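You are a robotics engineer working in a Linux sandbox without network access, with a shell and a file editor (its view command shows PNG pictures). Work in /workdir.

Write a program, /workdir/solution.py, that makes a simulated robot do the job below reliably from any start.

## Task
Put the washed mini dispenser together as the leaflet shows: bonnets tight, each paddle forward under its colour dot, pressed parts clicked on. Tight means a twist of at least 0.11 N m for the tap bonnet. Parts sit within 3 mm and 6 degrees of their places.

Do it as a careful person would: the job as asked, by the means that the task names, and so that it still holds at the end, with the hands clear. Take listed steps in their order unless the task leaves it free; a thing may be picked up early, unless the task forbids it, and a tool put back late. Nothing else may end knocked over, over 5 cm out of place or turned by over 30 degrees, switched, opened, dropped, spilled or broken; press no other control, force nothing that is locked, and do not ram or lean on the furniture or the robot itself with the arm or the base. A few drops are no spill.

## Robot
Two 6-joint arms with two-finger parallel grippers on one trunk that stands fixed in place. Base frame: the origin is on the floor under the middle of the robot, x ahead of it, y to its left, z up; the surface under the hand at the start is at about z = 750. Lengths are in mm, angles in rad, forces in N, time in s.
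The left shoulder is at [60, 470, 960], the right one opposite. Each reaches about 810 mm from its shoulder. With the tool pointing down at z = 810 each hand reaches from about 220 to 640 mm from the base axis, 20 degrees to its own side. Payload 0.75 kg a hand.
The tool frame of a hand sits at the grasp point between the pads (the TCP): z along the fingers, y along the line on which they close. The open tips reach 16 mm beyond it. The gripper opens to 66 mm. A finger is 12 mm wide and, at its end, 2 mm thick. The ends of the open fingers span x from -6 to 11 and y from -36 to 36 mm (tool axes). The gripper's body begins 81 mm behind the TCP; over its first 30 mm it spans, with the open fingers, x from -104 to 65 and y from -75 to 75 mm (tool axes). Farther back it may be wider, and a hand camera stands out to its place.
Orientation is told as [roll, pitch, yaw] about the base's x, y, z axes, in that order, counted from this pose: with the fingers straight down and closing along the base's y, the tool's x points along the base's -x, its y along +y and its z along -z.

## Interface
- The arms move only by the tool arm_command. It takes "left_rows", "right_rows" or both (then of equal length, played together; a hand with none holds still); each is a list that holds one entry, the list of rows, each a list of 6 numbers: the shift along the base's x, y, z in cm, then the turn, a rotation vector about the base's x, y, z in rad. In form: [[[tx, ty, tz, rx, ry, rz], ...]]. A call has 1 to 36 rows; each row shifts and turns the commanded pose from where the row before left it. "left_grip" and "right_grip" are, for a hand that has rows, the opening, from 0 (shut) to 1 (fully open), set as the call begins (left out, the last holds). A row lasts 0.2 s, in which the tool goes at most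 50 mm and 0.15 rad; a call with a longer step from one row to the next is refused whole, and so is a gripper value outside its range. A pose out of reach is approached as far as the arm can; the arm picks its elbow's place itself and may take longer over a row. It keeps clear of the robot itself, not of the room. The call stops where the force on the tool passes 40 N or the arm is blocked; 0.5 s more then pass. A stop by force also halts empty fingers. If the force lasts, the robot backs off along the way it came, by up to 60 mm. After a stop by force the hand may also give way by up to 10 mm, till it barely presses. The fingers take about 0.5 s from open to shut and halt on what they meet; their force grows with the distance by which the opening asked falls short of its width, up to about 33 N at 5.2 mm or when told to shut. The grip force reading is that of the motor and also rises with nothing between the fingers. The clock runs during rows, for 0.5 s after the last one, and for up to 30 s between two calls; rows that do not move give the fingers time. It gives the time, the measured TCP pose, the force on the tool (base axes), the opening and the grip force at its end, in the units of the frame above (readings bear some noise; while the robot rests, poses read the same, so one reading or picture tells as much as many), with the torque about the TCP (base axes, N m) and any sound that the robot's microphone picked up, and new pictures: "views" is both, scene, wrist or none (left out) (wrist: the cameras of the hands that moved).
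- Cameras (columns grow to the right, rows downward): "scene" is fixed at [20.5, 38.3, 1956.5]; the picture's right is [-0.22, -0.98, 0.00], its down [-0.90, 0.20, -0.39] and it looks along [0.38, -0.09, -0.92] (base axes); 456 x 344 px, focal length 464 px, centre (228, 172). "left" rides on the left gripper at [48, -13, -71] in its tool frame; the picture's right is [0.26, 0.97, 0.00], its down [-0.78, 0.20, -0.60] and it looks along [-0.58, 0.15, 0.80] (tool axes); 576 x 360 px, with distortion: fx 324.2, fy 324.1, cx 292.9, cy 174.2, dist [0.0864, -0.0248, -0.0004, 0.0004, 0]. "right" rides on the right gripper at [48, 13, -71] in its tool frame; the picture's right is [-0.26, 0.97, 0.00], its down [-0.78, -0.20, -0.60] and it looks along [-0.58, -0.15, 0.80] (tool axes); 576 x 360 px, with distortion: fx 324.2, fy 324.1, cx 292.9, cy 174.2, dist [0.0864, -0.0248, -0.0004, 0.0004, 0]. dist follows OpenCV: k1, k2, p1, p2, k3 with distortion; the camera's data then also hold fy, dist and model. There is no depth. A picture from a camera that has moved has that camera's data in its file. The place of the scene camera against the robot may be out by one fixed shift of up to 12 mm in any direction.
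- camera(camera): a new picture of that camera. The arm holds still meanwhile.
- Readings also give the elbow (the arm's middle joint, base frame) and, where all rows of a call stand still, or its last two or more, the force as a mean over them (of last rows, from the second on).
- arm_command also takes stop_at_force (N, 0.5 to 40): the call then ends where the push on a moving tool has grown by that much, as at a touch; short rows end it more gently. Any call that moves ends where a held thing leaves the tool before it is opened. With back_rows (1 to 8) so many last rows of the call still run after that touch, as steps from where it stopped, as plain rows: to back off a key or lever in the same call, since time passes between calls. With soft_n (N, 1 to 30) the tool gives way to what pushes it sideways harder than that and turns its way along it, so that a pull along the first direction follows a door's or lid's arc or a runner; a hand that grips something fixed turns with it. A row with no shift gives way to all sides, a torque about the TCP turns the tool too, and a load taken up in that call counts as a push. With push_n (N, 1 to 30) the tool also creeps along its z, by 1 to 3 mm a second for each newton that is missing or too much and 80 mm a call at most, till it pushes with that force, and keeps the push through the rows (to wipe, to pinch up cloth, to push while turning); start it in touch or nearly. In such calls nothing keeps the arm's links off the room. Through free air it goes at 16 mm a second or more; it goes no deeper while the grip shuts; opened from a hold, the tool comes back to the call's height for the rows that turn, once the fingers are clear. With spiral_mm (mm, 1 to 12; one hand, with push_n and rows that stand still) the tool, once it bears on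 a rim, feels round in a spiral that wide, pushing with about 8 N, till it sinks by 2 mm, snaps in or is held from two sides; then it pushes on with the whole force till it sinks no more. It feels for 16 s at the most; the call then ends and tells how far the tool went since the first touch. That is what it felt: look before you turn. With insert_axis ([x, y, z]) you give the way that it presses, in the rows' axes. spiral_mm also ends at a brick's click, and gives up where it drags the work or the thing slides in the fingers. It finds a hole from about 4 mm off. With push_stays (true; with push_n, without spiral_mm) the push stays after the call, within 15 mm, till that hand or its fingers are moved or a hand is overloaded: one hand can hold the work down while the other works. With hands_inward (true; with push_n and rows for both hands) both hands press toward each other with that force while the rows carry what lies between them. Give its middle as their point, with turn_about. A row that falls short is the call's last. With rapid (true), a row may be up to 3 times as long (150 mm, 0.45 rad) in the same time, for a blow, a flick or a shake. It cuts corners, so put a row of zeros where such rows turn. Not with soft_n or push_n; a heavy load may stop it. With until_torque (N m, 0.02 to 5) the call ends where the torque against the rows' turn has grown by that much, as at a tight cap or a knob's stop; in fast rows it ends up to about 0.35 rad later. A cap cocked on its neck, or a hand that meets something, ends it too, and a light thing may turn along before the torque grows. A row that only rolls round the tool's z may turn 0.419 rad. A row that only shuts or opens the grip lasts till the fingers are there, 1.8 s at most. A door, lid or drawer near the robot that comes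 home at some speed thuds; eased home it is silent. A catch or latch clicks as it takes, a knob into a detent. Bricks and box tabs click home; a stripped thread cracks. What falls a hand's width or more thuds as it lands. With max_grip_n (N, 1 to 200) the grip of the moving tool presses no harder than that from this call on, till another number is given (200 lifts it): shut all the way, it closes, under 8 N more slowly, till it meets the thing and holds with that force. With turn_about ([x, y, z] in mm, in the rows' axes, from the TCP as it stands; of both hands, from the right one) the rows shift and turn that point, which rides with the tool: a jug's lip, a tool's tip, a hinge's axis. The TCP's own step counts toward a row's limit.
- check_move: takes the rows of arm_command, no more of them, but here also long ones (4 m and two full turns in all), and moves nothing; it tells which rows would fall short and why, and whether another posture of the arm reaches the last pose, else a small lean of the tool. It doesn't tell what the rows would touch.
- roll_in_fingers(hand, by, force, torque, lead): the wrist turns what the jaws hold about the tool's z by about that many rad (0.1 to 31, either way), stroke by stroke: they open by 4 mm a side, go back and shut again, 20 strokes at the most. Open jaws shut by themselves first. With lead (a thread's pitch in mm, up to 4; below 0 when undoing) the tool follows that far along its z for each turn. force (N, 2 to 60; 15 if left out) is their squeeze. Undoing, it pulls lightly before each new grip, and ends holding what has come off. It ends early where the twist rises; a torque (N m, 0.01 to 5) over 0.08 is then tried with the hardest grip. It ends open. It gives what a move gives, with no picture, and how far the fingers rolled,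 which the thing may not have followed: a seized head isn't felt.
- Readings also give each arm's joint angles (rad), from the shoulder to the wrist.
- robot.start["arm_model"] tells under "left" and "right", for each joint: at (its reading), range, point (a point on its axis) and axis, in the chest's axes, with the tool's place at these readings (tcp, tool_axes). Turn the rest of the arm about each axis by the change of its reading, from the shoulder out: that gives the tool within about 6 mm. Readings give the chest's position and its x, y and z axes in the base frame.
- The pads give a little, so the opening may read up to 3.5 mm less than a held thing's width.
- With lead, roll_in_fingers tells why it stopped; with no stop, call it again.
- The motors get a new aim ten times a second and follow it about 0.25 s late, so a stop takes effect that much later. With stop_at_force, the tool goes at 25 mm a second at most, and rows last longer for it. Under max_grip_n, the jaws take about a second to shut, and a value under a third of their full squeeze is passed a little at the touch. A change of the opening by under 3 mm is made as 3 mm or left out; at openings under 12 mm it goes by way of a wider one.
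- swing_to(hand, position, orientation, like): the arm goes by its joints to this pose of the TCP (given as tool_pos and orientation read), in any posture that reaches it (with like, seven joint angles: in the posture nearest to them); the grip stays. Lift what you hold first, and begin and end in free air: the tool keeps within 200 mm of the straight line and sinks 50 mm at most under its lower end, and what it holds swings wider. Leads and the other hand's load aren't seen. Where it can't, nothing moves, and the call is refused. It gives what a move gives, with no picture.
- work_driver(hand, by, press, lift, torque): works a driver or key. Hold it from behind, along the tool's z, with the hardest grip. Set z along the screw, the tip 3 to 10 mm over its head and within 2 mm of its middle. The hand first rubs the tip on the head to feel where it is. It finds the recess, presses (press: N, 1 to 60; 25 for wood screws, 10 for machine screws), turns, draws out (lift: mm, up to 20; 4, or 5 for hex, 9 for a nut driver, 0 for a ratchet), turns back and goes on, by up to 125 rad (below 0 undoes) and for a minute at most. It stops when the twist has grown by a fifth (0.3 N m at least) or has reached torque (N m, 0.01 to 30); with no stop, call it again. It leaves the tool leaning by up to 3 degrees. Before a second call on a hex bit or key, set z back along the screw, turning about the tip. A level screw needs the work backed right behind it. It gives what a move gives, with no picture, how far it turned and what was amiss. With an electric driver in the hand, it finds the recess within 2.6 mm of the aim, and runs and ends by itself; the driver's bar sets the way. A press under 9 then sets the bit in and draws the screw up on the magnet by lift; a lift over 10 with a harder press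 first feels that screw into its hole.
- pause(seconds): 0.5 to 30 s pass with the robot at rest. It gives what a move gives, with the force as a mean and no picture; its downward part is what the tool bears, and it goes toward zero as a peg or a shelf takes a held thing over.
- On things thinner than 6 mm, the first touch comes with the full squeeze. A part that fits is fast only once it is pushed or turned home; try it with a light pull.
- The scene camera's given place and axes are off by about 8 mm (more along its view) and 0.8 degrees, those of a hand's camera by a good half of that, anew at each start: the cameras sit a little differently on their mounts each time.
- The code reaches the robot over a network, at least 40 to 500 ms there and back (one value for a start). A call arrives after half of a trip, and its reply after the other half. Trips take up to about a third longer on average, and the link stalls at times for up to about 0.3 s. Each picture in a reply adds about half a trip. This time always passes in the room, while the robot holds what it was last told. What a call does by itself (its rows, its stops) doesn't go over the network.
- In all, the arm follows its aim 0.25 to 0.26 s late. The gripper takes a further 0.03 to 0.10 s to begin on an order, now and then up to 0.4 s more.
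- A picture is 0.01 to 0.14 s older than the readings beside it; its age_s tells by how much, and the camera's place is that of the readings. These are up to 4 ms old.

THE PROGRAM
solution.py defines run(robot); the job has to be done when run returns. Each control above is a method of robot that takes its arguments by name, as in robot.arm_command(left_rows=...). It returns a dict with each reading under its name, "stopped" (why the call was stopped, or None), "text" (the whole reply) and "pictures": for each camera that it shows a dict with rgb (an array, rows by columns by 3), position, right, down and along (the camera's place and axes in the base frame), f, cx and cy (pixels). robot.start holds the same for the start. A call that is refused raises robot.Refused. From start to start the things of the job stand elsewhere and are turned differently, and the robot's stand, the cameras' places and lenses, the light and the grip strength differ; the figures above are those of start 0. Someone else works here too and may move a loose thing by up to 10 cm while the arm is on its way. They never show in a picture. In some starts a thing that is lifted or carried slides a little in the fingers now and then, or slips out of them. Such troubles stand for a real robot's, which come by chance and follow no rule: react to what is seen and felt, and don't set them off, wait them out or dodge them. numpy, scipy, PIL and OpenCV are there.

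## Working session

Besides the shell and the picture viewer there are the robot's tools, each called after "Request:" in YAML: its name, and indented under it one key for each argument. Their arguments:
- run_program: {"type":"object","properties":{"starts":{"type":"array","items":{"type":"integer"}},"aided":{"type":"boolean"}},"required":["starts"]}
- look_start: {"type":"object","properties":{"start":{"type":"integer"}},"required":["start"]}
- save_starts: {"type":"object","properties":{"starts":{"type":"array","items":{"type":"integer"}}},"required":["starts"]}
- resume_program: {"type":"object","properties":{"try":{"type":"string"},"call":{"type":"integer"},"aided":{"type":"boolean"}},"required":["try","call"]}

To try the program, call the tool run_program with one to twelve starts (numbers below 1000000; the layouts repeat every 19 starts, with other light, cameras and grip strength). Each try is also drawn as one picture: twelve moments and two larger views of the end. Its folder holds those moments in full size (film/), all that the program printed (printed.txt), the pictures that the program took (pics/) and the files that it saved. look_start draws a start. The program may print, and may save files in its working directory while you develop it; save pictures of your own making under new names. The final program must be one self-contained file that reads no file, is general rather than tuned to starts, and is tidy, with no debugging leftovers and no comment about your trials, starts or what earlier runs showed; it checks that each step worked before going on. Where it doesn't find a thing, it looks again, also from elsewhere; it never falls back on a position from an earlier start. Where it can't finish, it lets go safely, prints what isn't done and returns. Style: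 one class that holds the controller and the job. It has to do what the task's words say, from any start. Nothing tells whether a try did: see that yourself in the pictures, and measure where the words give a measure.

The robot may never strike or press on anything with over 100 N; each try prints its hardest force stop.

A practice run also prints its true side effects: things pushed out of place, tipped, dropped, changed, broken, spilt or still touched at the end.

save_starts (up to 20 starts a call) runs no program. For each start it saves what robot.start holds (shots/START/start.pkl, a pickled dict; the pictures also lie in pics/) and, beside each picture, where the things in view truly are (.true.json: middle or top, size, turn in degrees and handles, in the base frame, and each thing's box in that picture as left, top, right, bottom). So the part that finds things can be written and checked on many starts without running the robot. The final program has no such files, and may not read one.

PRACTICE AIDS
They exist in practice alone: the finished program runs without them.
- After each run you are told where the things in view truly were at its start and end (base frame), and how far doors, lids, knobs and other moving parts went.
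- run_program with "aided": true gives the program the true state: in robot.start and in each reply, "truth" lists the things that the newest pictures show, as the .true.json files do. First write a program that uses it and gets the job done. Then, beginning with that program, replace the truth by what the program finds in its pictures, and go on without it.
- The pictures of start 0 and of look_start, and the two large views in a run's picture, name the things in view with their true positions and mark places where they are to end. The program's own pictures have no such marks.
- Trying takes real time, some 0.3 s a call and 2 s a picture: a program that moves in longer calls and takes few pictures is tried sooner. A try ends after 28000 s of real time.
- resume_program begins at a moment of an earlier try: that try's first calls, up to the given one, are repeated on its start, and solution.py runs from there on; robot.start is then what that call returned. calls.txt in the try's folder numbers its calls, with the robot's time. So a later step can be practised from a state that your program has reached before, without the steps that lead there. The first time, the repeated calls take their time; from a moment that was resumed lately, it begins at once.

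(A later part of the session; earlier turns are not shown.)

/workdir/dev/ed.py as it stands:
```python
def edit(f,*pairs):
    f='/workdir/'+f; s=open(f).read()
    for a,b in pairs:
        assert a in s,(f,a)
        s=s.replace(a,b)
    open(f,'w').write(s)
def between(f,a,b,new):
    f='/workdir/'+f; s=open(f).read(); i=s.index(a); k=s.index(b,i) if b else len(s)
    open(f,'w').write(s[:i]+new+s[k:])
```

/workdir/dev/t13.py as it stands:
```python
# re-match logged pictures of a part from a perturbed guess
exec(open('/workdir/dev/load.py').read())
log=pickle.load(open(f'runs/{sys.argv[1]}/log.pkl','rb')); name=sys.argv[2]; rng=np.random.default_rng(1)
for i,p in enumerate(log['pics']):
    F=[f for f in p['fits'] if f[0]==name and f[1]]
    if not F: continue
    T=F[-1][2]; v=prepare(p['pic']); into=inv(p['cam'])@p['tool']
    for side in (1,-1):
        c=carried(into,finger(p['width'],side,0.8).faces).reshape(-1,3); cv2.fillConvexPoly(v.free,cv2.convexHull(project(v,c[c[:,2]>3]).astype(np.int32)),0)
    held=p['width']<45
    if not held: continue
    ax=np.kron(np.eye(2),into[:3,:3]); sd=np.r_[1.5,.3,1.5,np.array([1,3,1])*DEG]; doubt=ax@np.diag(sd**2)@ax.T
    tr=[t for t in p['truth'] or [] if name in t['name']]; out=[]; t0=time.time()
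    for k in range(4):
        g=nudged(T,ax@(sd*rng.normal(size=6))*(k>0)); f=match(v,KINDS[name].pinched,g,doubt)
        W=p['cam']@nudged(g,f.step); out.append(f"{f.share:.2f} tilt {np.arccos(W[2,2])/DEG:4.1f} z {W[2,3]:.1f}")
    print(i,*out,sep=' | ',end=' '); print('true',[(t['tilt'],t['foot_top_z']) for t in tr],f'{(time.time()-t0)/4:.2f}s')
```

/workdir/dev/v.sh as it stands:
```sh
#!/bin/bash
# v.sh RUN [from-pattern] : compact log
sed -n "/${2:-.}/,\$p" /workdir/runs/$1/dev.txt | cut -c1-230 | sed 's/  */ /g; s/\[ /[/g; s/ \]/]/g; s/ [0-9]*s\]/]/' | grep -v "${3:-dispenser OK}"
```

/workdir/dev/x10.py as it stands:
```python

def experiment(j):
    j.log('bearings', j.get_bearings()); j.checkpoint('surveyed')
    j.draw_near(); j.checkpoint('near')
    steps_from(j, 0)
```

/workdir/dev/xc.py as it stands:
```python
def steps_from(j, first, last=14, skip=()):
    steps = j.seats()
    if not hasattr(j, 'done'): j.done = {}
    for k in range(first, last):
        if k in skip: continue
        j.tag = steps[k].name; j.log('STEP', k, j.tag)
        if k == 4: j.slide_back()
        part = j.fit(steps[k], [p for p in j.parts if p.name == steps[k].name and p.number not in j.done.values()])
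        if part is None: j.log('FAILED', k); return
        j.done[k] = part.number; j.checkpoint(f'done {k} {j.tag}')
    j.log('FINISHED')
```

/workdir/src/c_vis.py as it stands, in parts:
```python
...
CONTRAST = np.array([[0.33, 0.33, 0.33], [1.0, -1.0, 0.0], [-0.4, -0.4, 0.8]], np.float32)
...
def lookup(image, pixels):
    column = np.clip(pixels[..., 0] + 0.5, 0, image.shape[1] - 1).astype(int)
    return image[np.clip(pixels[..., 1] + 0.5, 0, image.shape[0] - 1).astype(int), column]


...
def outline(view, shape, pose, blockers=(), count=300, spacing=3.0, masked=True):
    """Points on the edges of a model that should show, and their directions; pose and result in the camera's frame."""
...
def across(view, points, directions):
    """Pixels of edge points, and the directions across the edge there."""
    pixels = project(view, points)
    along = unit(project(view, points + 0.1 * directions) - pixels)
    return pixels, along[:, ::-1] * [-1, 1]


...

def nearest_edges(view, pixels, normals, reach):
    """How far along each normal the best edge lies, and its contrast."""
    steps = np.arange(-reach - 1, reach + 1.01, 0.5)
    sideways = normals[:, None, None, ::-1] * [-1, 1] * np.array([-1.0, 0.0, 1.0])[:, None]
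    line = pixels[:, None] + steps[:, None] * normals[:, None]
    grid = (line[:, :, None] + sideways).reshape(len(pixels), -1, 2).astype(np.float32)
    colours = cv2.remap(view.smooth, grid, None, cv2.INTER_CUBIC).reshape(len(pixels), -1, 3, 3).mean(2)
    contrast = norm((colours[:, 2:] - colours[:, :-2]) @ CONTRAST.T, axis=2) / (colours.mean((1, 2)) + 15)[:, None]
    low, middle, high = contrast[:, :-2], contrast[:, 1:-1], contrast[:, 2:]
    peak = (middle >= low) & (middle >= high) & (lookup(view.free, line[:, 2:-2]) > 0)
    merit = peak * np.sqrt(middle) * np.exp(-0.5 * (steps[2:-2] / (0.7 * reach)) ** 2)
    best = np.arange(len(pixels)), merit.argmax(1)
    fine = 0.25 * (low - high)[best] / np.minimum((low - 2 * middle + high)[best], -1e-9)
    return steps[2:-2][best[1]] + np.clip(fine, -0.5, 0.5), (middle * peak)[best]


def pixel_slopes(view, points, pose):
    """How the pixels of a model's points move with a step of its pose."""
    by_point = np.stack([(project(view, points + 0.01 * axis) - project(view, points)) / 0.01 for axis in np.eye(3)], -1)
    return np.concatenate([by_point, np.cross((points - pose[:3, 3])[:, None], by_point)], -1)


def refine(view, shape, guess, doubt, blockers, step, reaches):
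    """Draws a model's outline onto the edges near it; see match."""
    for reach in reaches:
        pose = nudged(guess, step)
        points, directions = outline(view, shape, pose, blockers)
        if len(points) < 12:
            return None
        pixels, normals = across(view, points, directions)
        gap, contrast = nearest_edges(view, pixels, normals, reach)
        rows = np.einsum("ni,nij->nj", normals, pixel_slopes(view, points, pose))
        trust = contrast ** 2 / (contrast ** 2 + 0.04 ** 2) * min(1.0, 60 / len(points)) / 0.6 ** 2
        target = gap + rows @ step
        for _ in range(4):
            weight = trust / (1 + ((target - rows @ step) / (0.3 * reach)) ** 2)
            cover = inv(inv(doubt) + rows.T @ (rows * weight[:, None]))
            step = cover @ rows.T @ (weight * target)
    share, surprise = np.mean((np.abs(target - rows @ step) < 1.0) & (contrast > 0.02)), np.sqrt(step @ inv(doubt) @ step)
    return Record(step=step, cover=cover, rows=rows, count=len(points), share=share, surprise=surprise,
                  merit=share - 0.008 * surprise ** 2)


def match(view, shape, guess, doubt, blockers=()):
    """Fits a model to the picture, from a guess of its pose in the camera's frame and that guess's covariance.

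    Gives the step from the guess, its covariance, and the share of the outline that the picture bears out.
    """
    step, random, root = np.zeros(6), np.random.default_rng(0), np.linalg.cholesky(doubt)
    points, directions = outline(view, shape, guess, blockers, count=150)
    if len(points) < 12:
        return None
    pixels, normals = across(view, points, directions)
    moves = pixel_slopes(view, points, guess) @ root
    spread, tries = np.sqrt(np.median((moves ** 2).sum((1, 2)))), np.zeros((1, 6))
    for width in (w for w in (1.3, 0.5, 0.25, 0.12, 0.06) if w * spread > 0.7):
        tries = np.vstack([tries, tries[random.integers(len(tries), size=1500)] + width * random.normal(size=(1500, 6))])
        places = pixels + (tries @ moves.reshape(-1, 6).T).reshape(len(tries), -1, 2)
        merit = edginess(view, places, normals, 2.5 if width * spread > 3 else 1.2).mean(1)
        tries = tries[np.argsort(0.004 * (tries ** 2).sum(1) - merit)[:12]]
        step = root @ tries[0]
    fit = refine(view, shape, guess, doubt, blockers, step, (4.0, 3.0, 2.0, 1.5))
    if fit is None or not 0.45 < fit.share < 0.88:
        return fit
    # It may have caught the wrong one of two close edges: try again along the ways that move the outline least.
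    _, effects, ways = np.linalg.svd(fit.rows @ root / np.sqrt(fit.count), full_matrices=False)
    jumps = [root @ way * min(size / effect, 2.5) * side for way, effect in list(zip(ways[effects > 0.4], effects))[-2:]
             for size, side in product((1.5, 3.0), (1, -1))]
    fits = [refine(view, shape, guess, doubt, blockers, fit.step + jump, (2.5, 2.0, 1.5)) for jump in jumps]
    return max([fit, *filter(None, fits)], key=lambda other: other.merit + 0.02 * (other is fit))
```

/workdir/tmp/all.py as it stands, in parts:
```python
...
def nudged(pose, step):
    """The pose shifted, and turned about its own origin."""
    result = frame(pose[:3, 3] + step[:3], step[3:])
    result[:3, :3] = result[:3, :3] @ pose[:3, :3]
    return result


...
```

```bash
cd /workdir; cat dev/load.py dev/s3.py dev/s1.py; python3 dev/t13.py 022_start3 spike; dev/v.sh 022_start3 'STEP 2' | head -90
```

```text
import sys,glob,pickle,time,os
os.environ.setdefault('OMP_NUM_THREADS','1')
sys.path.insert(0,'/workdir/dev')
SRC=''.join(open(f).read() for f in sorted(glob.glob('/workdir/src/[a-y]_*.py')))
open('/workdir/tmp/all.py','w').write(SRC)
exec(compile(SRC,'/workdir/tmp/all.py','exec'))
np.set_printoptions(linewidth=200,suppress=True,precision=2)
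DG=np.array([1,1,1,57.3,57.3,57.3])
def overlay(view,items,box=None,scale=2,rot=True,gain=True,dots=True):
    """items: (shape, pose in camera, blockers)"""
    im=view.rgb.copy()
    if box is None: box=(0,0,576,360)
    x0,y0,x1,y1=[int(v) for v in box]; x0=max(x0,0);y0=max(y0,0)
    im=im[y0:y1,x0:x1]
    if gain: im=255*np.clip(im/np.percentile(im,99.7),0,1)**0.85
    fr=view.free[y0:y1,x0:x1]; im[(fr==0)&(cv2.dilate(fr,np.ones((3,3)))>0)]=(255,160,0)
    im=cv2.resize(im.astype(np.uint8),None,fx=scale,fy=scale,interpolation=cv2.INTER_CUBIC)
    for sh,T,bl in items:
        P,_=outline(view,sh,T,bl,count=900,spacing=max(7/scale,1.2))
        for u in project(view,P): cv2.circle(im,np.int32(((u-[x0,y0]+.5)*scale-.5)*16),13,(255,0,255),-1,cv2.LINE_AA,4)
    return np.ascontiguousarray(im[::-1,::-1]) if rot else im
def zoom(view,sh,T,bl=(),size=380,pad=1.25,show=True):
    u=project(view,carried(T,sh.points)); c=(u.min(0)+u.max(0))/2; h=max((u.max(0)-u.min(0)).max()/2*pad,14)
    return overlay(view,[(sh,T,bl)] if show else [],(*(c-h),*(c+h)),size/(2*h))
def tile(L,cols,out='/workdir/tmp/a.png',labels=None):
    h=max(i.shape[0] for i in L); w=max(i.shape[1] for i in L)
    S=np.zeros(((len(L)+cols-1)//cols*h,cols*w,3),np.uint8)
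    for i,im in enumerate(L):
        S[i//cols*h:i//cols*h+im.shape[0],i%cols*w:i%cols*w+im.shape[1]]=im
        if labels: cv2.putText(S,str(labels[i]),(i%cols*w+4,i//cols*h+16),0,0.5,(255,255,0),1)
    cv2.imwrite(out,S[...,::-1])
# s3.py RUN idx,idx,... [cols] [zoomname] : pictures with the fitted models drawn
exec(open('/workdir/dev/load.py').read())
log=pickle.load(open(f'/workdir/runs/{sys.argv[1]}/log.pkl','rb')); P=log['pics']
idx=[int(a) for a in sys.argv[2].split(',')] if ':' not in sys.argv[2] else list(range(*[int(a) for a in sys.argv[2].split(':')]))
cols=int(sys.argv[3]) if len(sys.argv)>3 else 2
zn=sys.argv[4] if len(sys.argv)>4 else None
DM=dispenser_model(); L=[]; lab=[]
for i in idx:
    p=P[i]; v=prepare(p['pic'])
    items=[(KINDS[n].pinched if T[2,3]<135 and n=='plunger' else KINDS[n].shape if n in KINDS else DM,T,()) for n,ok,T in p['fits'] if n!='fingers']
    if zn:
        for n,ok,T in p['fits']:
            if n==zn: L+=[zoom(v,KINDS[n].shape,T,size=300,pad=1.5,show=False),zoom(v,KINDS[n].shape,T,size=300,pad=1.5)]; lab+=[f"{i} n{p['n']}",ok]; break
    else: L.append(overlay(v,items,scale=1 if len(idx)>2 else 1.5)); lab.append(f"{i} n{p['n']}")
tile(L,cols,labels=lab)
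exec(open('/workdir/dev/load.py').read())
log=pickle.load(open(sys.argv[1] if sys.argv[1].endswith('pkl') else f'/workdir/runs/{sys.argv[1]}/log.pkl','rb'))
P=log['pics']
idx=[int(a) for a in sys.argv[2].split(',')] if ',' in sys.argv[2] else list(range(*[int(a) for a in sys.argv[2].split(':')]))
cols=int(sys.argv[3]) if len(sys.argv)>3 else 3
L=[]
for i in idx:
    im=P[i]['pic']['rgb'].astype(np.float32); im=255*np.clip(im/np.percentile(im,99.7),0,1)**0.85
    L.append(np.ascontiguousarray(im.astype(np.uint8)[::-1,::-1]))
tile(L,cols,labels=[f"{i} {P[i]['tag']} n{P[i]['n']}" for i in idx])
11 | 0.88 tilt  1.0 z 786.5 | 0.87 tilt  0.9 z 786.4 | 0.87 tilt  1.0 z 786.6 | 0.85 tilt  0.9 z 786.5 true [(1, [786.0, 826.0])] 0.10s
14 | 0.85 tilt  1.6 z 791.3 | 0.86 tilt  1.5 z 791.3 | 0.85 tilt  1.4 z 791.3 | 0.84 tilt  1.5 z 791.3 true [(2, [791.0, 831.0])] 0.13s
15 | 0.85 tilt  3.0 z 989.5 | 0.85 tilt  3.0 z 989.5 | 0.85 tilt  3.0 z 989.5 | 0.57 tilt  5.5 z 988.9 true [(3, [988.0, 1029.0])] 0.13s
16 | 0.93 tilt  8.4 z 966.9 | 0.91 tilt  8.5 z 966.9 | 0.92 tilt  8.3 z 966.9 | 0.91 tilt  8.3 z 966.9 true [(8, [965.0, 1008.0])] 0.08s
19 | 0.67 tilt  9.0 z 788.8 | 0.93 tilt  3.0 z 789.1 | 0.67 tilt  9.6 z 788.8 | 0.92 tilt  3.1 z 789.1 true [(3, [788.0, 829.0])] 0.09s
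20 | 0.84 tilt  8.1 z 986.5 | 0.82 tilt  8.3 z 986.7 | 0.83 tilt  8.2 z 986.6 | 0.85 tilt  8.6 z 986.8 true [(9, [984.0, 1028.0])] 0.11s
21 | 0.89 tilt  7.8 z 965.5 | 0.88 tilt  7.7 z 965.5 | 0.91 tilt  8.1 z 965.7 | 0.86 tilt  6.9 z 965.1 true [(8, [964.0, 1006.0])] 0.08s
24 | 0.64 tilt  9.0 z 787.8 | 0.64 tilt  9.0 z 787.8 | 0.64 tilt 10.2 z 788.2 | 0.64 tilt  9.4 z 787.9 true [(2, [788.0, 828.0])] 0.11s
25 | 0.91 tilt  8.1 z 984.8 | 0.90 tilt  8.4 z 984.8 | 0.90 tilt  8.6 z 985.0 | 0.93 tilt  8.3 z 984.9 true [(9, [983.0, 1027.0])] 0.09s
26 | 0.91 tilt  7.7 z 967.6 | 0.90 tilt  8.1 z 967.9 | 0.91 tilt  8.1 z 967.9 | 0.88 tilt  8.1 z 968.0 true [(8, [965.0, 1008.0])] 0.08s
29 | 0.92 tilt  1.6 z 787.8 | 0.69 tilt  8.2 z 787.5 | 0.92 tilt  1.5 z 787.8 | 0.93 tilt  1.4 z 787.9 true [(1, [787.0, 826.0])] 0.07s
30 | 0.63 tilt  2.8 z 981.6 | 0.91 tilt  8.8 z 982.2 | 0.66 tilt  1.6 z 981.7 | 0.63 tilt  2.5 z 981.6 true [(9, [981.0, 1024.0])] 0.10s
31 | 0.91 tilt  7.8 z 967.1 | 0.91 tilt  7.5 z 967.1 | 0.92 tilt  7.8 z 967.1 | 0.93 tilt  7.7 z 967.1 true [(8, [965.0, 1007.0])] 0.05s
34 | 0.66 tilt  8.0 z 789.3 | 0.66 tilt  7.9 z 789.5 | 0.66 tilt  8.0 z 789.3 | 0.68 tilt  8.9 z 789.3 true [(2, [789.0, 829.0])] 0.10s
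35 | 0.63 tilt  2.7 z 983.0 | 0.85 tilt  6.2 z 983.2 | 0.61 tilt  3.6 z 983.0 | 0.64 tilt  2.6 z 982.9 true [(7, [982.0, 1024.0])] 0.11s
36 | 0.89 tilt  6.2 z 965.2 | 0.88 tilt  6.0 z 965.2 | 0.86 tilt  5.9 z 965.2 | 0.88 tilt  6.1 z 965.2 true [(7, [963.0, 1005.0])] 0.09s
39 | 0.70 tilt  7.9 z 787.2 | 0.67 tilt  8.2 z 787.2 | 0.88 tilt  1.3 z 787.6 | 0.64 tilt  9.3 z 787.5 true [(1, [788.0, 827.0])] 0.11s
40 | 0.61 tilt  3.1 z 985.5 | 0.60 tilt  3.3 z 985.5 | 0.61 tilt  2.8 z 985.7 | 0.57 tilt  2.4 z 985.3 true [(10, [983.0, 1027.0])] 0.11s
41 | 0.94 tilt  8.6 z 968.0 | 0.92 tilt  8.4 z 968.0 | 0.89 tilt  8.4 z 968.0 | 0.91 tilt  8.6 z 968.1 true [(9, [966.0, 1008.0])] 0.07s
[134] STEP 2 spike
[134] plan right spike None
[134] plan left spike lean 0 here 2.7 there 4.0 q [-1.15 0.86 1.14 0. 1.17 -0.06]
[134] plan right spike None
[134] route 1014.2652947282384 [13.37 20.]
[135] route 386.83123370632654 [20. 20.]
[137] pic 10 left spike OK share 0.94 n 118 surprise 1.1 step [-0.16 -0.59 0.76 0.07 0.2 0.15]
[137] pic 10 left filter OK share 1.00 n 69 surprise 0.7 step [0.11 -0.14 0. 0.17 -0.01 -0.03]
[140] at grasp [0.32 -0.15 0.37 -0.01 0.18 0.01]
[141] width 15.7 33.5
[143] pic 11 left spike OK share 0.93 n 98 surprise 0.9 step [-0.38 0.61 -0.05 0.39 -0.41 -0.09]
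[143] spin merit 3.9450535685786963
[143] route 892.5369742118428 [20. 20.]
[145] set F [-0.2 1.4 2.9] w 15.7 q3 1.15 lag [0. 25. -3. 0. 0. 0.] part [-0.43 -0.07 4.81 -0.16 -0.01 0.19] Tz 0.0 <[273.0, -19.0, 774.0] yaw -139.0 tilt 0 z [755.0, 794.0]> 
[146] set F [-5.6 12.6 7.3] w 15.7 q3 1.15 lag [0. 32. 2. -0. -1. -0.] part [0.15 -1.41 -0.03 -0.42 -0.12 0.19] Tz 0.01 <[274.0, -20.0, 770.0] yaw -139.0 tilt 0 z [750.0, 789.0]> 
[150] pic 12 left spike OK share 0.95 n 126 surprise 0.3 step [0.08 -0.04 0.54 -0.52 0.06 0.04]
[150] route 999.6768915656272 [18.89 20.]
[151] plan right spike lean 38 here 1.8 there 1.0 q [0.82 0.61 1.07 -0.06 0.82 0.05]
[151] route 1131.2593087740152 [20. 20.]
[153] pic 13 right spike OK share 0.93 n 85 surprise 0.5 step [-0.02 -0.03 -0.17 0.19 0. 0.11]
[153] pic 13 right pan OK share 0.89 n 140 surprise 0.7 step [-0.12 0.42 -0.02 -0.06 -0.15 -0.17]
[153] pic 13 right grille OK share 0.86 n 85 surprise 1.5 step [-0.45 -0.25 -0.31 -0.02 0.04 0.17]
[153] pic 13 right plunger OK share 0.83 n 54 surprise 0.4 step [0.06 -0.07 0.01 -0.02 -0.05 -0.19]
[153] pic 13 right spring OK share 0.88 n 24 surprise 0.1 step [-0.03 -0.02 0.02 -0.01 -0.02 -0.05]
[157] at grasp [0.57 1.48 -1.52 0.29 0.52 0.06]
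[158] width 15.9 33.2
[160] pic 14 right spike OK share 0.84 n 143 surprise 2.1 step [-0.56 -0.35 -1.79 0.16 0.01 -0.41]
[160] spin merit 0.21942419251231315
[160] route 608.013818912626 [20. 20.]
[162] pic 15 right dispenser NO None
[162] pic 15 right dispenser NO None
[162] pic 15 right dispenser NO None
[162] pic 15 right spike OK share 0.60 n 143 surprise 2.0 step [0. -0.39 0.34 -0.65 0.52 0.06]
[162] pic 15 right spike OK share 0.68 n 149 surprise 3.3 step [-0.57 -3.25 0.39 6.85 -1.43 -0.27]
[162] pic 15 right spike OK share 0.71 n 148 surprise 1.4 step [-0.5 -3.48 0.3 7.78 -0.89 0.33]
[162] seen F [0.8 1.9 3.2] w 15.7 q3 1.01 lag [1. 20. 14. -7. 2. -1.] part [1.82 1.09 44.76 4.46 -2.26 0.1] Tz 0.01 <[508.0, -5.0, 1009.0] yaw -59.0 tilt 3 z [988.0, 1029.0]> 
[165] pic 16 right dispenser NO None
[165] pic 16 right dispenser NO None
[165] pic 16 right dispenser NO None
[165] pic 16 right spike OK share 0.71 n 148 surprise 0.7 step [0.06 0.02 0.07 -0.23 0.15 0.06]
[165] pic 16 right spike OK share 0.96 n 152 surprise 2.9 step [0.28 0.77 0.39 -7.88 -0.71 0.44]
[165] seen F [-3.4 -4. -0.4] w 15.4 q3 1.23 lag [-2. 20. -2. 3. 4. -1.] part [0.2 -1.08 22.74 -8.04 0.84 0.17] Tz -0.01 <[506.0, -9.0, 986.0] yaw -60.0 tilt 8 z [965.0, 1008.0]> 
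[167] settled F [-6.5 -5.6 -1.1] w 15.4 q3 1.23 lag [0. 19. -0. -6. 3. 2.] part [0.08 0.64 19.95 -7.76 0.19 0.14] Tz 0.05 <[506.0, -8.0, 984.0] yaw -60.0 tilt 8 z [962.0, 1005.0]> 
[168] lower 8 0 F [-0.5 -0.5 2.9] w 15.4 q3 1.23 lag [0. 23. 0. 0. 3. -4.] part [0.67 0.08 13.98 -7.38 0.33 0.07] Tz -0.01 <[507.0, -8.0, 978.0] yaw -60.0 tilt 8 z [956.0, 999.0]> 
[169] lower 8 0.0 F [-1.5 0.2 2.] w 15.4 q3 1.23 lag [0. 25. 0. -5. 5. 2.] part [0.42 0.76 9.24 -6.91 0.16 0.07] Tz -0.05 <[506.0, -7.0, 973.0] yaw -60.0 tilt 7 z [951.0, 994.0]> 
[170] lower 8 0.0 F [-5. -4.3 2.6] w 15.4 q3 1.23 lag [0. 27. 0. -0. 1. -4.] part [0.6 0.14 5.56 -6.64 0.3 -0.01] Tz -0.04 <[506.0, -7.0, 970.0] yaw -60.0 tilt 7 z [949.0, 991.0]> 
[171] lower 8 0.0 F [-4.7 -4.6 1.5] w 15.4 q3 1.23 lag [0. 29. 0. -5. 6. 4.] part [0.55 0.79 5.51 -6.62 0.17 0.08] Tz 0.05 <[506.0, -7.0, 970.0] yaw -60.0 tilt 7 z [948.0, 991.0]> 
[172] lower 8 2.5 F [-4.5 -5.3 3.8] w 15.4 q3 1.23 lag [-0. 35. 6. -2. 8. -2.] part [0.87 0.39 5.63 -6.63 0.26 0.04] Tz 0.03 <[507.0, -7.0, 969.0] yaw -60.0 tilt 7 z [948.0, 990.0]> 
[173] lower 8 5.0 F [-5.5 -7.6 6.6] w 15.4 q3 1.22 lag [-1. 40. 10. 12. 9. -12.] part [1.3 -0.34 5.5 -6.62 0.43 0.1] Tz 0.02 <[507.0, -7.0, 968.0] yaw -60.0 tilt 6 z [947.0, 989.0]> 
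[174] lower 8 7.5 F [-4.5 -4.4 8.7] w 15.4 q3 1.22 lag [-0. 46. 11. 2. 14. -4.] part [0.88 0.28 3.86 -6.39 0.09 -0.16] Tz 0.07 <[507.0, -7.0, 968.0] yaw -61.0 tilt 6 z [947.0, 989.0]> 
[175] spin merit 1.8282969163786178
[175] route 664.627710910816 [0.8 20.]
[177] set F [-2.9 -6.5 2.7] w 15.4 q3 1.19 lag [-3. 23. 0. 1. -14. -6.] part [0.02 -2.6 5.28 -0.1 -0.38 -0.96] Tz -0.1 <[274.0, -22.0, 775.0] yaw -136.0 tilt 1 z [755.0, 795.0]> 
[178] set F [-0.6 2.6 6.1] w 15.4 q3 1.19 lag [-2. 33. 0. 7. -10. -7.] part [-0.17 0.06 0.84 0.45 -0.48 -0.55] Tz -0.14 <[274.0, -21.0, 770.0] yaw -136.0 tilt 1 z [750.0, 790.0]> 
[182] pic 17 right spike OK share 0.96 n 68 surprise 0.9 step [0.13 -0.75 0.51 1.53 -0.3 -0.06]
[182] plan right spike lean 38 here 1.8 there 1.0 q [0.82 0.61 1.07 -0.06 0.82 0.05]
[182] route 27.24676572203868 [20. 20.]
[184] pic 18 right spike OK share 0.95 n 98 surprise 2.2 step [-0.48 -0.48 -0.53 -0.23 0.03 0.01]
[184] pic 18 right pan OK share 0.84 n 140 surprise 0.6 step [0.23 0. -0.09 -0.04 -0.05 -0.08]
[184] pic 18 right grille OK share 0.89 n 83 surprise 0.9 step [-0.1 -0.05 -0.03 0.08 0.06 0.11]
[184] pic 18 right plunger OK share 0.85 n 55 surprise 0.6 step [0.11 -0.03 0. -0.02 -0.03 -0.12]
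[184] pic 18 right spring OK share 0.79 n 24 surprise 0.2 step [0.02 -0.02 0.01 -0.03 0.04 0.14]
[184] pic 18 right bonnet OK share 1.00 n 37 surprise 0.9 step [-0.08 0.32 -0.18 -0.03 0.02 0.05]
[188] at grasp [0.55 0.2 2.14 -0.38 -0.05 0.17]
[189] width 15.9 32.4
[191] pic 19 right spike OK share 0.67 n 127 surprise 2.6 step [0.53 -0.23 0.04 6.34 -1.1 1.45]
[191] pic 19 right spike OK share 0.70 n 127 surprise 2.2 step [0.53 -0.26 0.05 6.47 -1. 1.52]
[191] pic 19 right spike OK share 0.69 n 127 surprise 1.4 step [0.5 -0.31 -0.29 6.95 -0.94 1.3]
[191] spin merit -0.7668418737750753
[191] route 553.2685912527731 [20. 20.]
[193] pic 20 right dispenser NO None
[193] pic 20 right dispenser NO None
[193] pic 20 right dispenser NO None
[193] pic 20 right spike OK share 0.67 n 126 surprise 0.6 step [0.03 -0.08 0.14 -0.07 0.22 0.11]
[193] pic 20 right spike OK share 0.66 n 128 surprise 0.6 step [0.03 -0.2 0.07 0.24 -0.11 0.31]
[193] pic 20 right spike OK share 0.65 n 128 surprise 0.8 step [0.18 -0.27 -0.01 0.46 0.01 0.64]
[193] seen F [0.5 2.5 4.1] w 15.7 q3 1.11 lag [-2. 17. 13. -8. -3. 4.] part [1.56 0.97 42.39 -2.63 -0.84 0.06] Tz -0.11 <[507.0, -6.0, 1006.0] yaw -76.0 tilt 9 z [984.0, 1028.0]> 
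[196] pic 21 right dispenser NO None
[196] pic 21 right dispenser NO None
[196] pic 21 right dispenser NO None
[196] pic 21 right spike OK share 0.67 n 128 surprise 0.5 step [-0.01 -0.11 -0.02 0.07 0.27 -0.01]
[196] pic 21 right spike OK share 0.85 n 130 surprise 2.4 step [0.13 0.09 0.96 -6.22 0.34 0.19]
[196] pic 21 right spike OK share 0.91 n 130 surprise 0.9 step [0.14 0.51 0.77 -7.27 0.54 -0.09]
[196] seen F [-6.4 -6. -0.7] w 15.7 q3 1.13 lag [-0. 19. -1. -0. -2. -3.] part [0.84 0.22 21.48 -7.11 2.88 0.02] Tz -0.08 <[505.0, -7.0, 985.0] yaw -77.0 tilt 8 z [964.0, 1006.0]> 
[201] settled F [2.3 3.6 1.6] w 15.7 q3 1.13 lag [0. 9. 0. -5. 6. 0.] part [0.45 0.8 20.18 -7.01 2.71 0.04] Tz -0.07 <[505.0, -7.0, 983.0] yaw -77.0 tilt 8 z [962.0, 1005.0]> 
[202] lower 8 0 F [-9.2 -10.6 -1.8] w 15.7 q3 1.13 lag [0. 20. -4. -7. 4. 2.] part [-0.86 0.73 9.11 -5.86 2.86 0.11] Tz 0.12 <[504.0, -7.0, 973.0] yaw -77.0 tilt 7 z [952.0, 994.0]> 
[203] lower 8 0.0 F [-5.2 -7.6 2.9] w 15.7 q3 1.13 lag [0. 27. 2. 1. -1. -7.] part [0.77 0.1 6.03 -5.94 3.09 0.08] Tz -0.04 <[506.0, -6.0, 970.0] yaw -77.0 tilt 7 z [949.0, 991.0]> 
[204] lower 8 0.0 F [1.7 3.9 7.5] w 15.7 q3 1.13 lag [0. 30. -3. 5. 13. -6.] part [1.55 0.12 5.87 -6.24 3.09 0.07] Tz -0.11 <[506.0, -6.0, 970.0] yaw -77.0 tilt 7 z [948.0, 991.0]> 
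[205] lower 8 2.5 F [-0.4 1.6 9.4] w 15.7 q3 1.13 lag [-0. 36. 4. 10. 13. -5.] part [2.01 0.13 6.23 -6.42 3. -0.07] Tz -0.14 <[506.0, -6.0, 969.0] yaw -77.0 tilt 7 z [948.0, 990.0]> 
[206] lower 8 5.0 F [-4.6 -7.1 7.4] w 15.7 q3 1.13 lag [-1. 38. 10. 15. 8. -10.] part [1.56 -0.18 4.44 -6.19 2.94 0.12] Tz 0.11 <[506.0, -6.0, 968.0] yaw -77.0 tilt 6 z [948.0, 989.0]> 
```

View /workdir/start0/pics/000_scene.png

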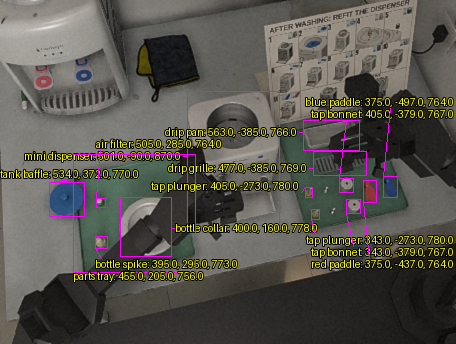

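```bash
cd /workdir; python3 dev/s3.py 022_start3 14,15,16,24,34,40 4 spike
```

```text
(no output)
```

View /workdir/tmp/a.png

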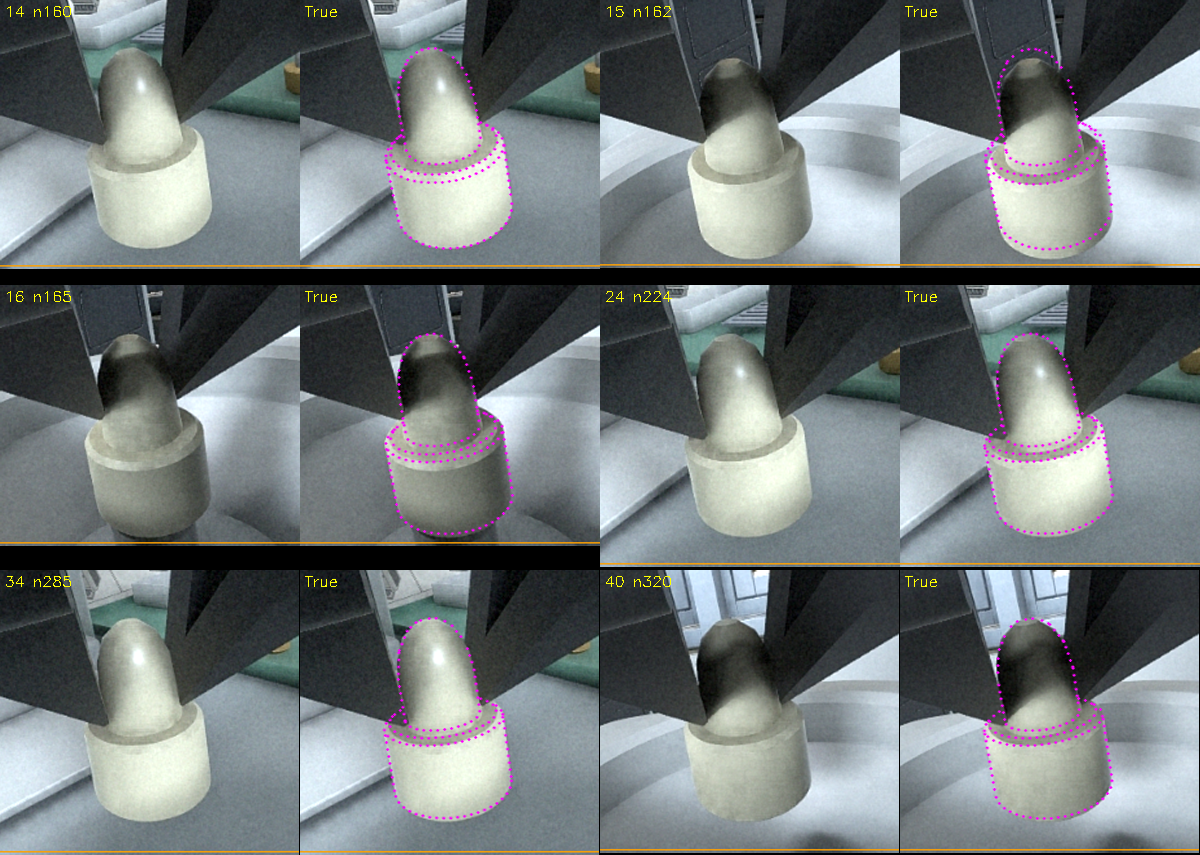

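```bash
cd /workdir; cp -r src src_ctx7; cat > tmp/e.py <<'F'
exec(open('/workdir/dev/ed.py').read())
between('src/c_vis.py','def nearest_edges','def pixel_slopes','''def edges_across(view, pixels, normals, reach):
    """For every half pixel along each normal: where exactly an edge lies there, and its contrast, which is 0 for none."""
    steps = np.arange(-reach - 1, reach + 1.01, 0.5)
    sideways = normals[:, None, None, ::-1] * [-1, 1] * np.array([-1.0, 0.0, 1.0])[:, None]
    line = pixels[:, None] + steps[:, None] * normals[:, None]
    grid = (line[:, :, None] + sideways).reshape(len(pixels), -1, 2).astype(np.float32)
    colours = cv2.remap(view.smooth, grid, None, cv2.INTER_CUBIC).reshape(len(pixels), -1, 3, 3).mean(2)
    contrast = norm((colours[:, 2:] - colours[:, :-2]) @ CONTRAST.T, axis=2) / (colours.mean((1, 2)) + 15)[:, None]
    low, middle, high = contrast[:, :-2], contrast[:, 1:-1], contrast[:, 2:]
    peak = (middle >= low) & (middle >= high) & (lookup(view.free, line[:, 2:-2]) > 0)
    fine = 0.25 * (low - high) / np.minimum(low - 2 * middle + high, -1e-9)
    return steps[2:-2] + np.clip(fine, -0.5, 0.5), middle * peak


''')
between('src/c_vis.py','def refine','def match','''def refine(view, shape, guess, doubt, blockers, step, reach, rivals=0):
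    """Draws a model's outline onto the edges within reach of it; see match.

    Rivals start some pixels off, in case it lies on the wrong one of two close edges.
    """
    pose, prior = nudged(guess, step), inv(doubt)
    points, directions = outline(view, shape, pose, blockers)
    if len(points) < 12:
        return None
    pixels, normals = across(view, points, directions)
    gaps, contrasts = edges_across(view, pixels, normals, reach + 6 * bool(rivals))
    rows = np.einsum("ni,nij->nj", normals, pixel_slopes(view, points, pose))
    scatter = np.linalg.cholesky(inv(prior / 3 + rows.T @ rows / len(rows) / 1.2 ** 2))
    tries = step + np.r_[np.zeros((1, 6)), np.random.default_rng(0).normal(size=(rivals, 6))] @ scatter.T
    targets, each = gaps + (rows @ step)[:, None], np.arange(len(rows))
    for _ in range(4 if rivals else 1):
        off = (targets - (tries @ rows.T)[..., None]) / (0.7 * reach)
        nearest = (np.log(contrasts + 1e-30) - off ** 2).argmax(2)
        target, contrast = targets[each, nearest], contrasts[each, nearest]
        trust = contrast ** 2 / (contrast ** 2 + 0.04 ** 2) * min(1.0, 60 / len(points)) / 0.6 ** 2
        for _ in range(4):
            weighted = rows.T * (trust / (1 + ((target - tries @ rows.T) / (0.3 * reach)) ** 2))[:, None]
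            covers = inv(prior + weighted @ rows)
            tries = (covers @ (weighted @ target[..., None]))[..., 0]
    share = np.mean((np.abs(target - tries @ rows.T) < 1.0) & (contrast > 0.02), axis=1)
    surprise = np.sqrt((tries @ prior * tries).sum(1))
    merit = share - 0.008 * surprise ** 2
    best = merit.argmax()
    return Record(step=tries[best], cover=covers[best], count=len(rows), share=share[best], surprise=surprise[best], merit=merit[best])


''')
between('src/c_vis.py','    fit = refine(view, shape, guess, doubt, blockers, step, (4.0',None,'''    fits = [Record(step=step)]
    for reach, rivals in ((4.0, 0), (3.0, 0), (2.0, 0), (1.5, 0), (2.0, 80), (2.0, 0), (1.5, 0)):
        if rivals and not 0.4 < fits[-1].share < 0.9:
            break
        fits.append(refine(view, shape, guess, doubt, blockers, fits[-1].step, reach, rivals))
        if fits[-1] is None:
            return None
    return fits[-1] if fits[-1].merit > fits[4].merit + 0.02 else fits[4]
''')
F
python3 tmp/e.py; python3 dev/t13.py 022_start3 spike
```

```text
11 | 0.87 tilt  1.0 z 786.5 | 0.85 tilt  0.9 z 786.5 | 0.87 tilt  1.0 z 786.6 | 0.86 tilt  0.9 z 786.5 true [(1, [786.0, 826.0])] 0.07s
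14 | 0.84 tilt  1.6 z 791.3 | 0.85 tilt  1.5 z 791.3 | 0.85 tilt  1.4 z 791.3 | 0.85 tilt  1.5 z 791.3 true [(2, [791.0, 831.0])] 0.10s
15 | 0.86 tilt  3.0 z 989.5 | 0.84 tilt  3.0 z 989.5 | 0.86 tilt  3.0 z 989.5 | 0.86 tilt  2.8 z 989.5 true [(3, [988.0, 1029.0])] 0.10s
16 | 0.94 tilt  8.4 z 966.9 | 0.91 tilt  8.5 z 966.9 | 0.92 tilt  8.3 z 966.9 | 0.93 tilt  8.3 z 966.9 true [(8, [965.0, 1008.0])] 0.08s
19 | 0.91 tilt  3.2 z 789.1 | 0.92 tilt  3.0 z 789.1 | 0.92 tilt  3.3 z 789.1 | 0.91 tilt  3.2 z 789.1 true [(3, [788.0, 829.0])] 0.08s
20 | 0.82 tilt  8.3 z 986.6 | 0.79 tilt  8.4 z 986.7 | 0.82 tilt  8.3 z 986.6 | 0.85 tilt  8.6 z 986.8 true [(9, [984.0, 1028.0])] 0.08s
21 | 0.88 tilt  7.6 z 965.5 | 0.87 tilt  7.6 z 965.5 | 0.87 tilt  7.8 z 965.7 | 0.86 tilt  7.0 z 965.2 true [(8, [964.0, 1006.0])] 0.08s
24 | 0.86 tilt  2.6 z 788.1 | 0.86 tilt  2.9 z 788.0 | 0.87 tilt  2.2 z 788.2 | 0.87 tilt  2.5 z 788.2 true [(2, [788.0, 828.0])] 0.08s
25 | 0.89 tilt  8.2 z 984.9 | 0.90 tilt  8.3 z 984.8 | 0.91 tilt  8.6 z 985.0 | 0.92 tilt  8.2 z 984.8 true [(9, [983.0, 1027.0])] 0.07s
26 | 0.90 tilt  7.7 z 967.6 | 0.91 tilt  8.1 z 967.9 | 0.88 tilt  7.9 z 967.8 | 0.90 tilt  8.0 z 968.0 true [(8, [965.0, 1008.0])] 0.08s
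29 | 0.92 tilt  1.6 z 787.8 | 0.92 tilt  1.6 z 787.9 | 0.92 tilt  1.5 z 787.8 | 0.93 tilt  1.4 z 787.9 true [(1, [787.0, 826.0])] 0.07s
30 | 0.91 tilt  8.3 z 981.9 | 0.92 tilt  8.8 z 982.2 | 0.92 tilt  8.3 z 982.0 | 0.91 tilt  8.3 z 982.0 true [(9, [981.0, 1024.0])] 0.08s
31 | 0.91 tilt  7.8 z 967.1 | 0.92 tilt  7.4 z 967.0 | 0.92 tilt  7.8 z 967.1 | 0.92 tilt  7.7 z 967.1 true [(8, [965.0, 1007.0])] 0.06s
34 | 0.90 tilt  2.0 z 789.7 | 0.90 tilt  2.1 z 789.8 | 0.89 tilt  2.0 z 789.7 | 0.88 tilt  2.2 z 789.6 true [(2, [789.0, 829.0])] 0.08s
35 | 0.83 tilt  6.2 z 983.2 | 0.85 tilt  6.4 z 983.3 | 0.82 tilt  6.1 z 983.2 | 0.82 tilt  5.8 z 982.9 true [(7, [982.0, 1024.0])] 0.08s
36 | 0.89 tilt  6.2 z 965.2 | 0.87 tilt  6.0 z 965.2 | 0.86 tilt  5.9 z 965.2 | 0.87 tilt  6.3 z 965.2 true [(7, [963.0, 1005.0])] 0.09s
39 | 0.88 tilt  1.4 z 787.5 | 0.88 tilt  1.4 z 787.6 | 0.89 tilt  1.4 z 787.6 | 0.84 tilt  1.6 z 787.6 true [(1, [788.0, 827.0])] 0.08s
40 | 0.85 tilt  8.5 z 985.8 | 0.79 tilt  8.4 z 985.7 | 0.84 tilt  8.5 z 985.8 | 0.81 tilt  8.2 z 985.6 true [(10, [983.0, 1027.0])] 0.08s
41 | 0.92 tilt  8.6 z 968.0 | 0.92 tilt  8.4 z 968.0 | 0.89 tilt  8.4 z 968.0 | 0.91 tilt  8.6 z 968.1 true [(9, [966.0, 1008.0])] 0.07s
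```

```bash
cd /workdir; cat dev/t11.py; cat dev/dry.py dev/d1.py
```

```text
exec(open('/workdir/dev/load.py').read())
log=pickle.load(open('/workdir/runs/008_start0/log.pkl','rb')); P=log['pics']
j=Assembler(Record(start=log['start']))
for arm in(j.right,j.left): j.calibrate_camera(j.take_view(arm,log['start']['pictures'][arm.name])); arm.white=np.array([-.03,0])
def V(i):
    v=j.take_view(getattr(j,P[i]['h']),P[i]['pic']); j.mask_fingers(v); return v
j.spot_dispenser(V(2))
for i in [*range(3,9),*range(34,38)]: j.observe(V(i),j.dispenser)
D=j.where(j.dispenser)
for i in [int(a) for a in sys.argv[1].split(',')]:
    v=V(i); print('view',i)
    for p in j.parts: p.anchor=None
    for p in j.parts:
        t=time.time(); j.last_fit=None; ok=j.search(v,p); f=j.last_fit
        if ok or f or time.time()-t>1: print('  ',p.name,ok,ok and (inv(D)@j.where(p))[:3,3]+[501,-90,750],ok and round(heading(j.where(p)[:2,0])/DEG),f and (round(f.share,2),f.count),round(time.time()-t,1))
# kinematic dry run: perfect arm, perfect sight
exec(open('/workdir/dev/load.py').read())
import json
NAMES={'tank baffle':'baffle','bottle collar':'collar','bottle spike':'spike','air filter':'filter','drip pan':'pan','drip grille':'grille','tap plunger':'plunger','tap spring':'spring','tap bonnet':'bonnet','red paddle':'red paddle','blue paddle':'blue paddle'}
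NOMINAL=[('pan',(62,-295)),('grille',(-24,-295)),('plunger',(-158,-183)),('plunger',(-96,-183)),('spring',(-158,-233)),('spring',(-96,-233)),('bonnet',(-158,-289)),('bonnet',(-96,-289)),('red paddle',(-106,-347)),('blue paddle',(-106,-407)),('collar',(-100,250)),('baffle',(40,240)),('spike',(-105,385)),('filter',(5,375))]
class Fake:
    Refused=Exception
    def __init__(s,n): s.start=pickle.load(open(f'/workdir/shots/{n}/start.pkl','rb'))
class Dry(Assembler):
    verbose=False
    def __init__(s,n,shift=(0,0)):
        super().__init__(Fake(n)); s.calls=0; s.rows=0; s.reply=dict(s.reply); s.seen={}
        T=[]
        for f in glob.glob(f'/workdir/shots/{n}/pics/*.true.json'):
            t=json.load(open(f)); t=t if isinstance(t,list) else t['things']
            T+=[u for u in t if not any(u['name']==v['name'] and norm(np.subtract(u['centre'],v['centre']))<5 for v in T)]
        d=[t for t in T if t['name']=='mini dispenser'][0]; sh=np.r_[shift,0]
        s.D=frame(np.r_[d['centre'][:2],TABLE]+sh)@spun((d['yaw']+90)*DEG)
        for p in s.parts:
            c=[t for t in T if NAMES.get(t['name'])==p.name]
            if c:
                t=c[0]; T.remove(t); pose=frame(np.r_[t['centre'][:2],TRAY_FLOOR+p.kind.floor]+sh)@spun((t['yaw']+90)*DEG)
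                if 'paddle' in p.name: pose=pose@frame((19.5,0,0))
            else:
                for nm,xy in NOMINAL:
                    pose=frame(s.D[:3,3]+[*xy,4+p.kind.floor])
                    if nm==p.name and all(norm(pose[:2,3]-q[:2,3])>25 for q in s.seen.values()): break
            s.seen[p.number]=pose
    def log(s,*a):
        if s.verbose: print('   ',*a)
    def state_of(s,*a): pass
    def true(s,*a): return ''
    def checkpoint(s,*a): pass
    def take_view(s,arm): return Record(arm=arm,tint=np.zeros((2,2,2)),smooth=np.arange(12.).reshape(2,2,3))
    def snap(s,arm,grip=None):
        if grip is not None: arm.width=grip
        s.calls+=1; return s.take_view(arm)
    def observe(s,view,thing,*a,**k): return True
    def track(s,*a,**k): return True
    def review(s,view,things): return []
    def spot_dispenser(s,view): s.put(s.dispenser,s.D,np.ones(6)); return True
    def search(s,view,part): s.put(part,s.seen[part.number],np.ones(6)); return True
    def adapt(s,*a): pass
    def send(s,arm,steps,grip=None,**o):
        s.calls+=1; s.rows+=len(steps)
        if grip is not None:
            near=[p for p in s.parts if p.anchor is not None and norm(carried(s.where(p),[p.kind.hold,p.kind.hold*[-1,-1,1]])-carried(s.where(arm),PINCH),axis=1).min()<9]
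            arm.width=max(grip,near[0].kind.width-1 if near else 0)
        return True
    def follow(s,arm,path,force=None,**o):
        r=super().follow(arm,path,force,**o); arm.joints=np.array(path[-1]); return r
    def screw(s,arm,part,seat):
        s.reply['stopped']='x'; s.reply['right_torque']=[0,0,0]; return super().screw(arm,part,seat)
    def release(s,arm,part,base=None):
        r=super().release(arm,part,base)
        if part.name in('baffle','spring') and base is not None: part.anchor[2,3]-=8
        return r
    def steer(s,arm,point,place,force=None,**o):
        for _ in range(3):
            q=arm.joints.copy(); FINE=fine_joints(q); q[FINE]+=np.linalg.solve(s.leverage(arm,q,point)[:,FINE],place-carried(s.where(arm),point)); arm.joints=q
        s.calls+=1; s.rows+=6
        if force is not None and force[2]<-15: s.clicked=True
        return True
exec(open('/workdir/dev/dry.py').read()); exec(open('/workdir/dev/xc.py').read()); exec(open('/workdir/dev/x10.py').read())
for n in sys.argv[1:]:
    j=Dry(int(n)); j.verbose=True; t=time.time(); print('=== start',n)
    experiment(j); print('total',j.calls,j.rows,time.time()-t)
```

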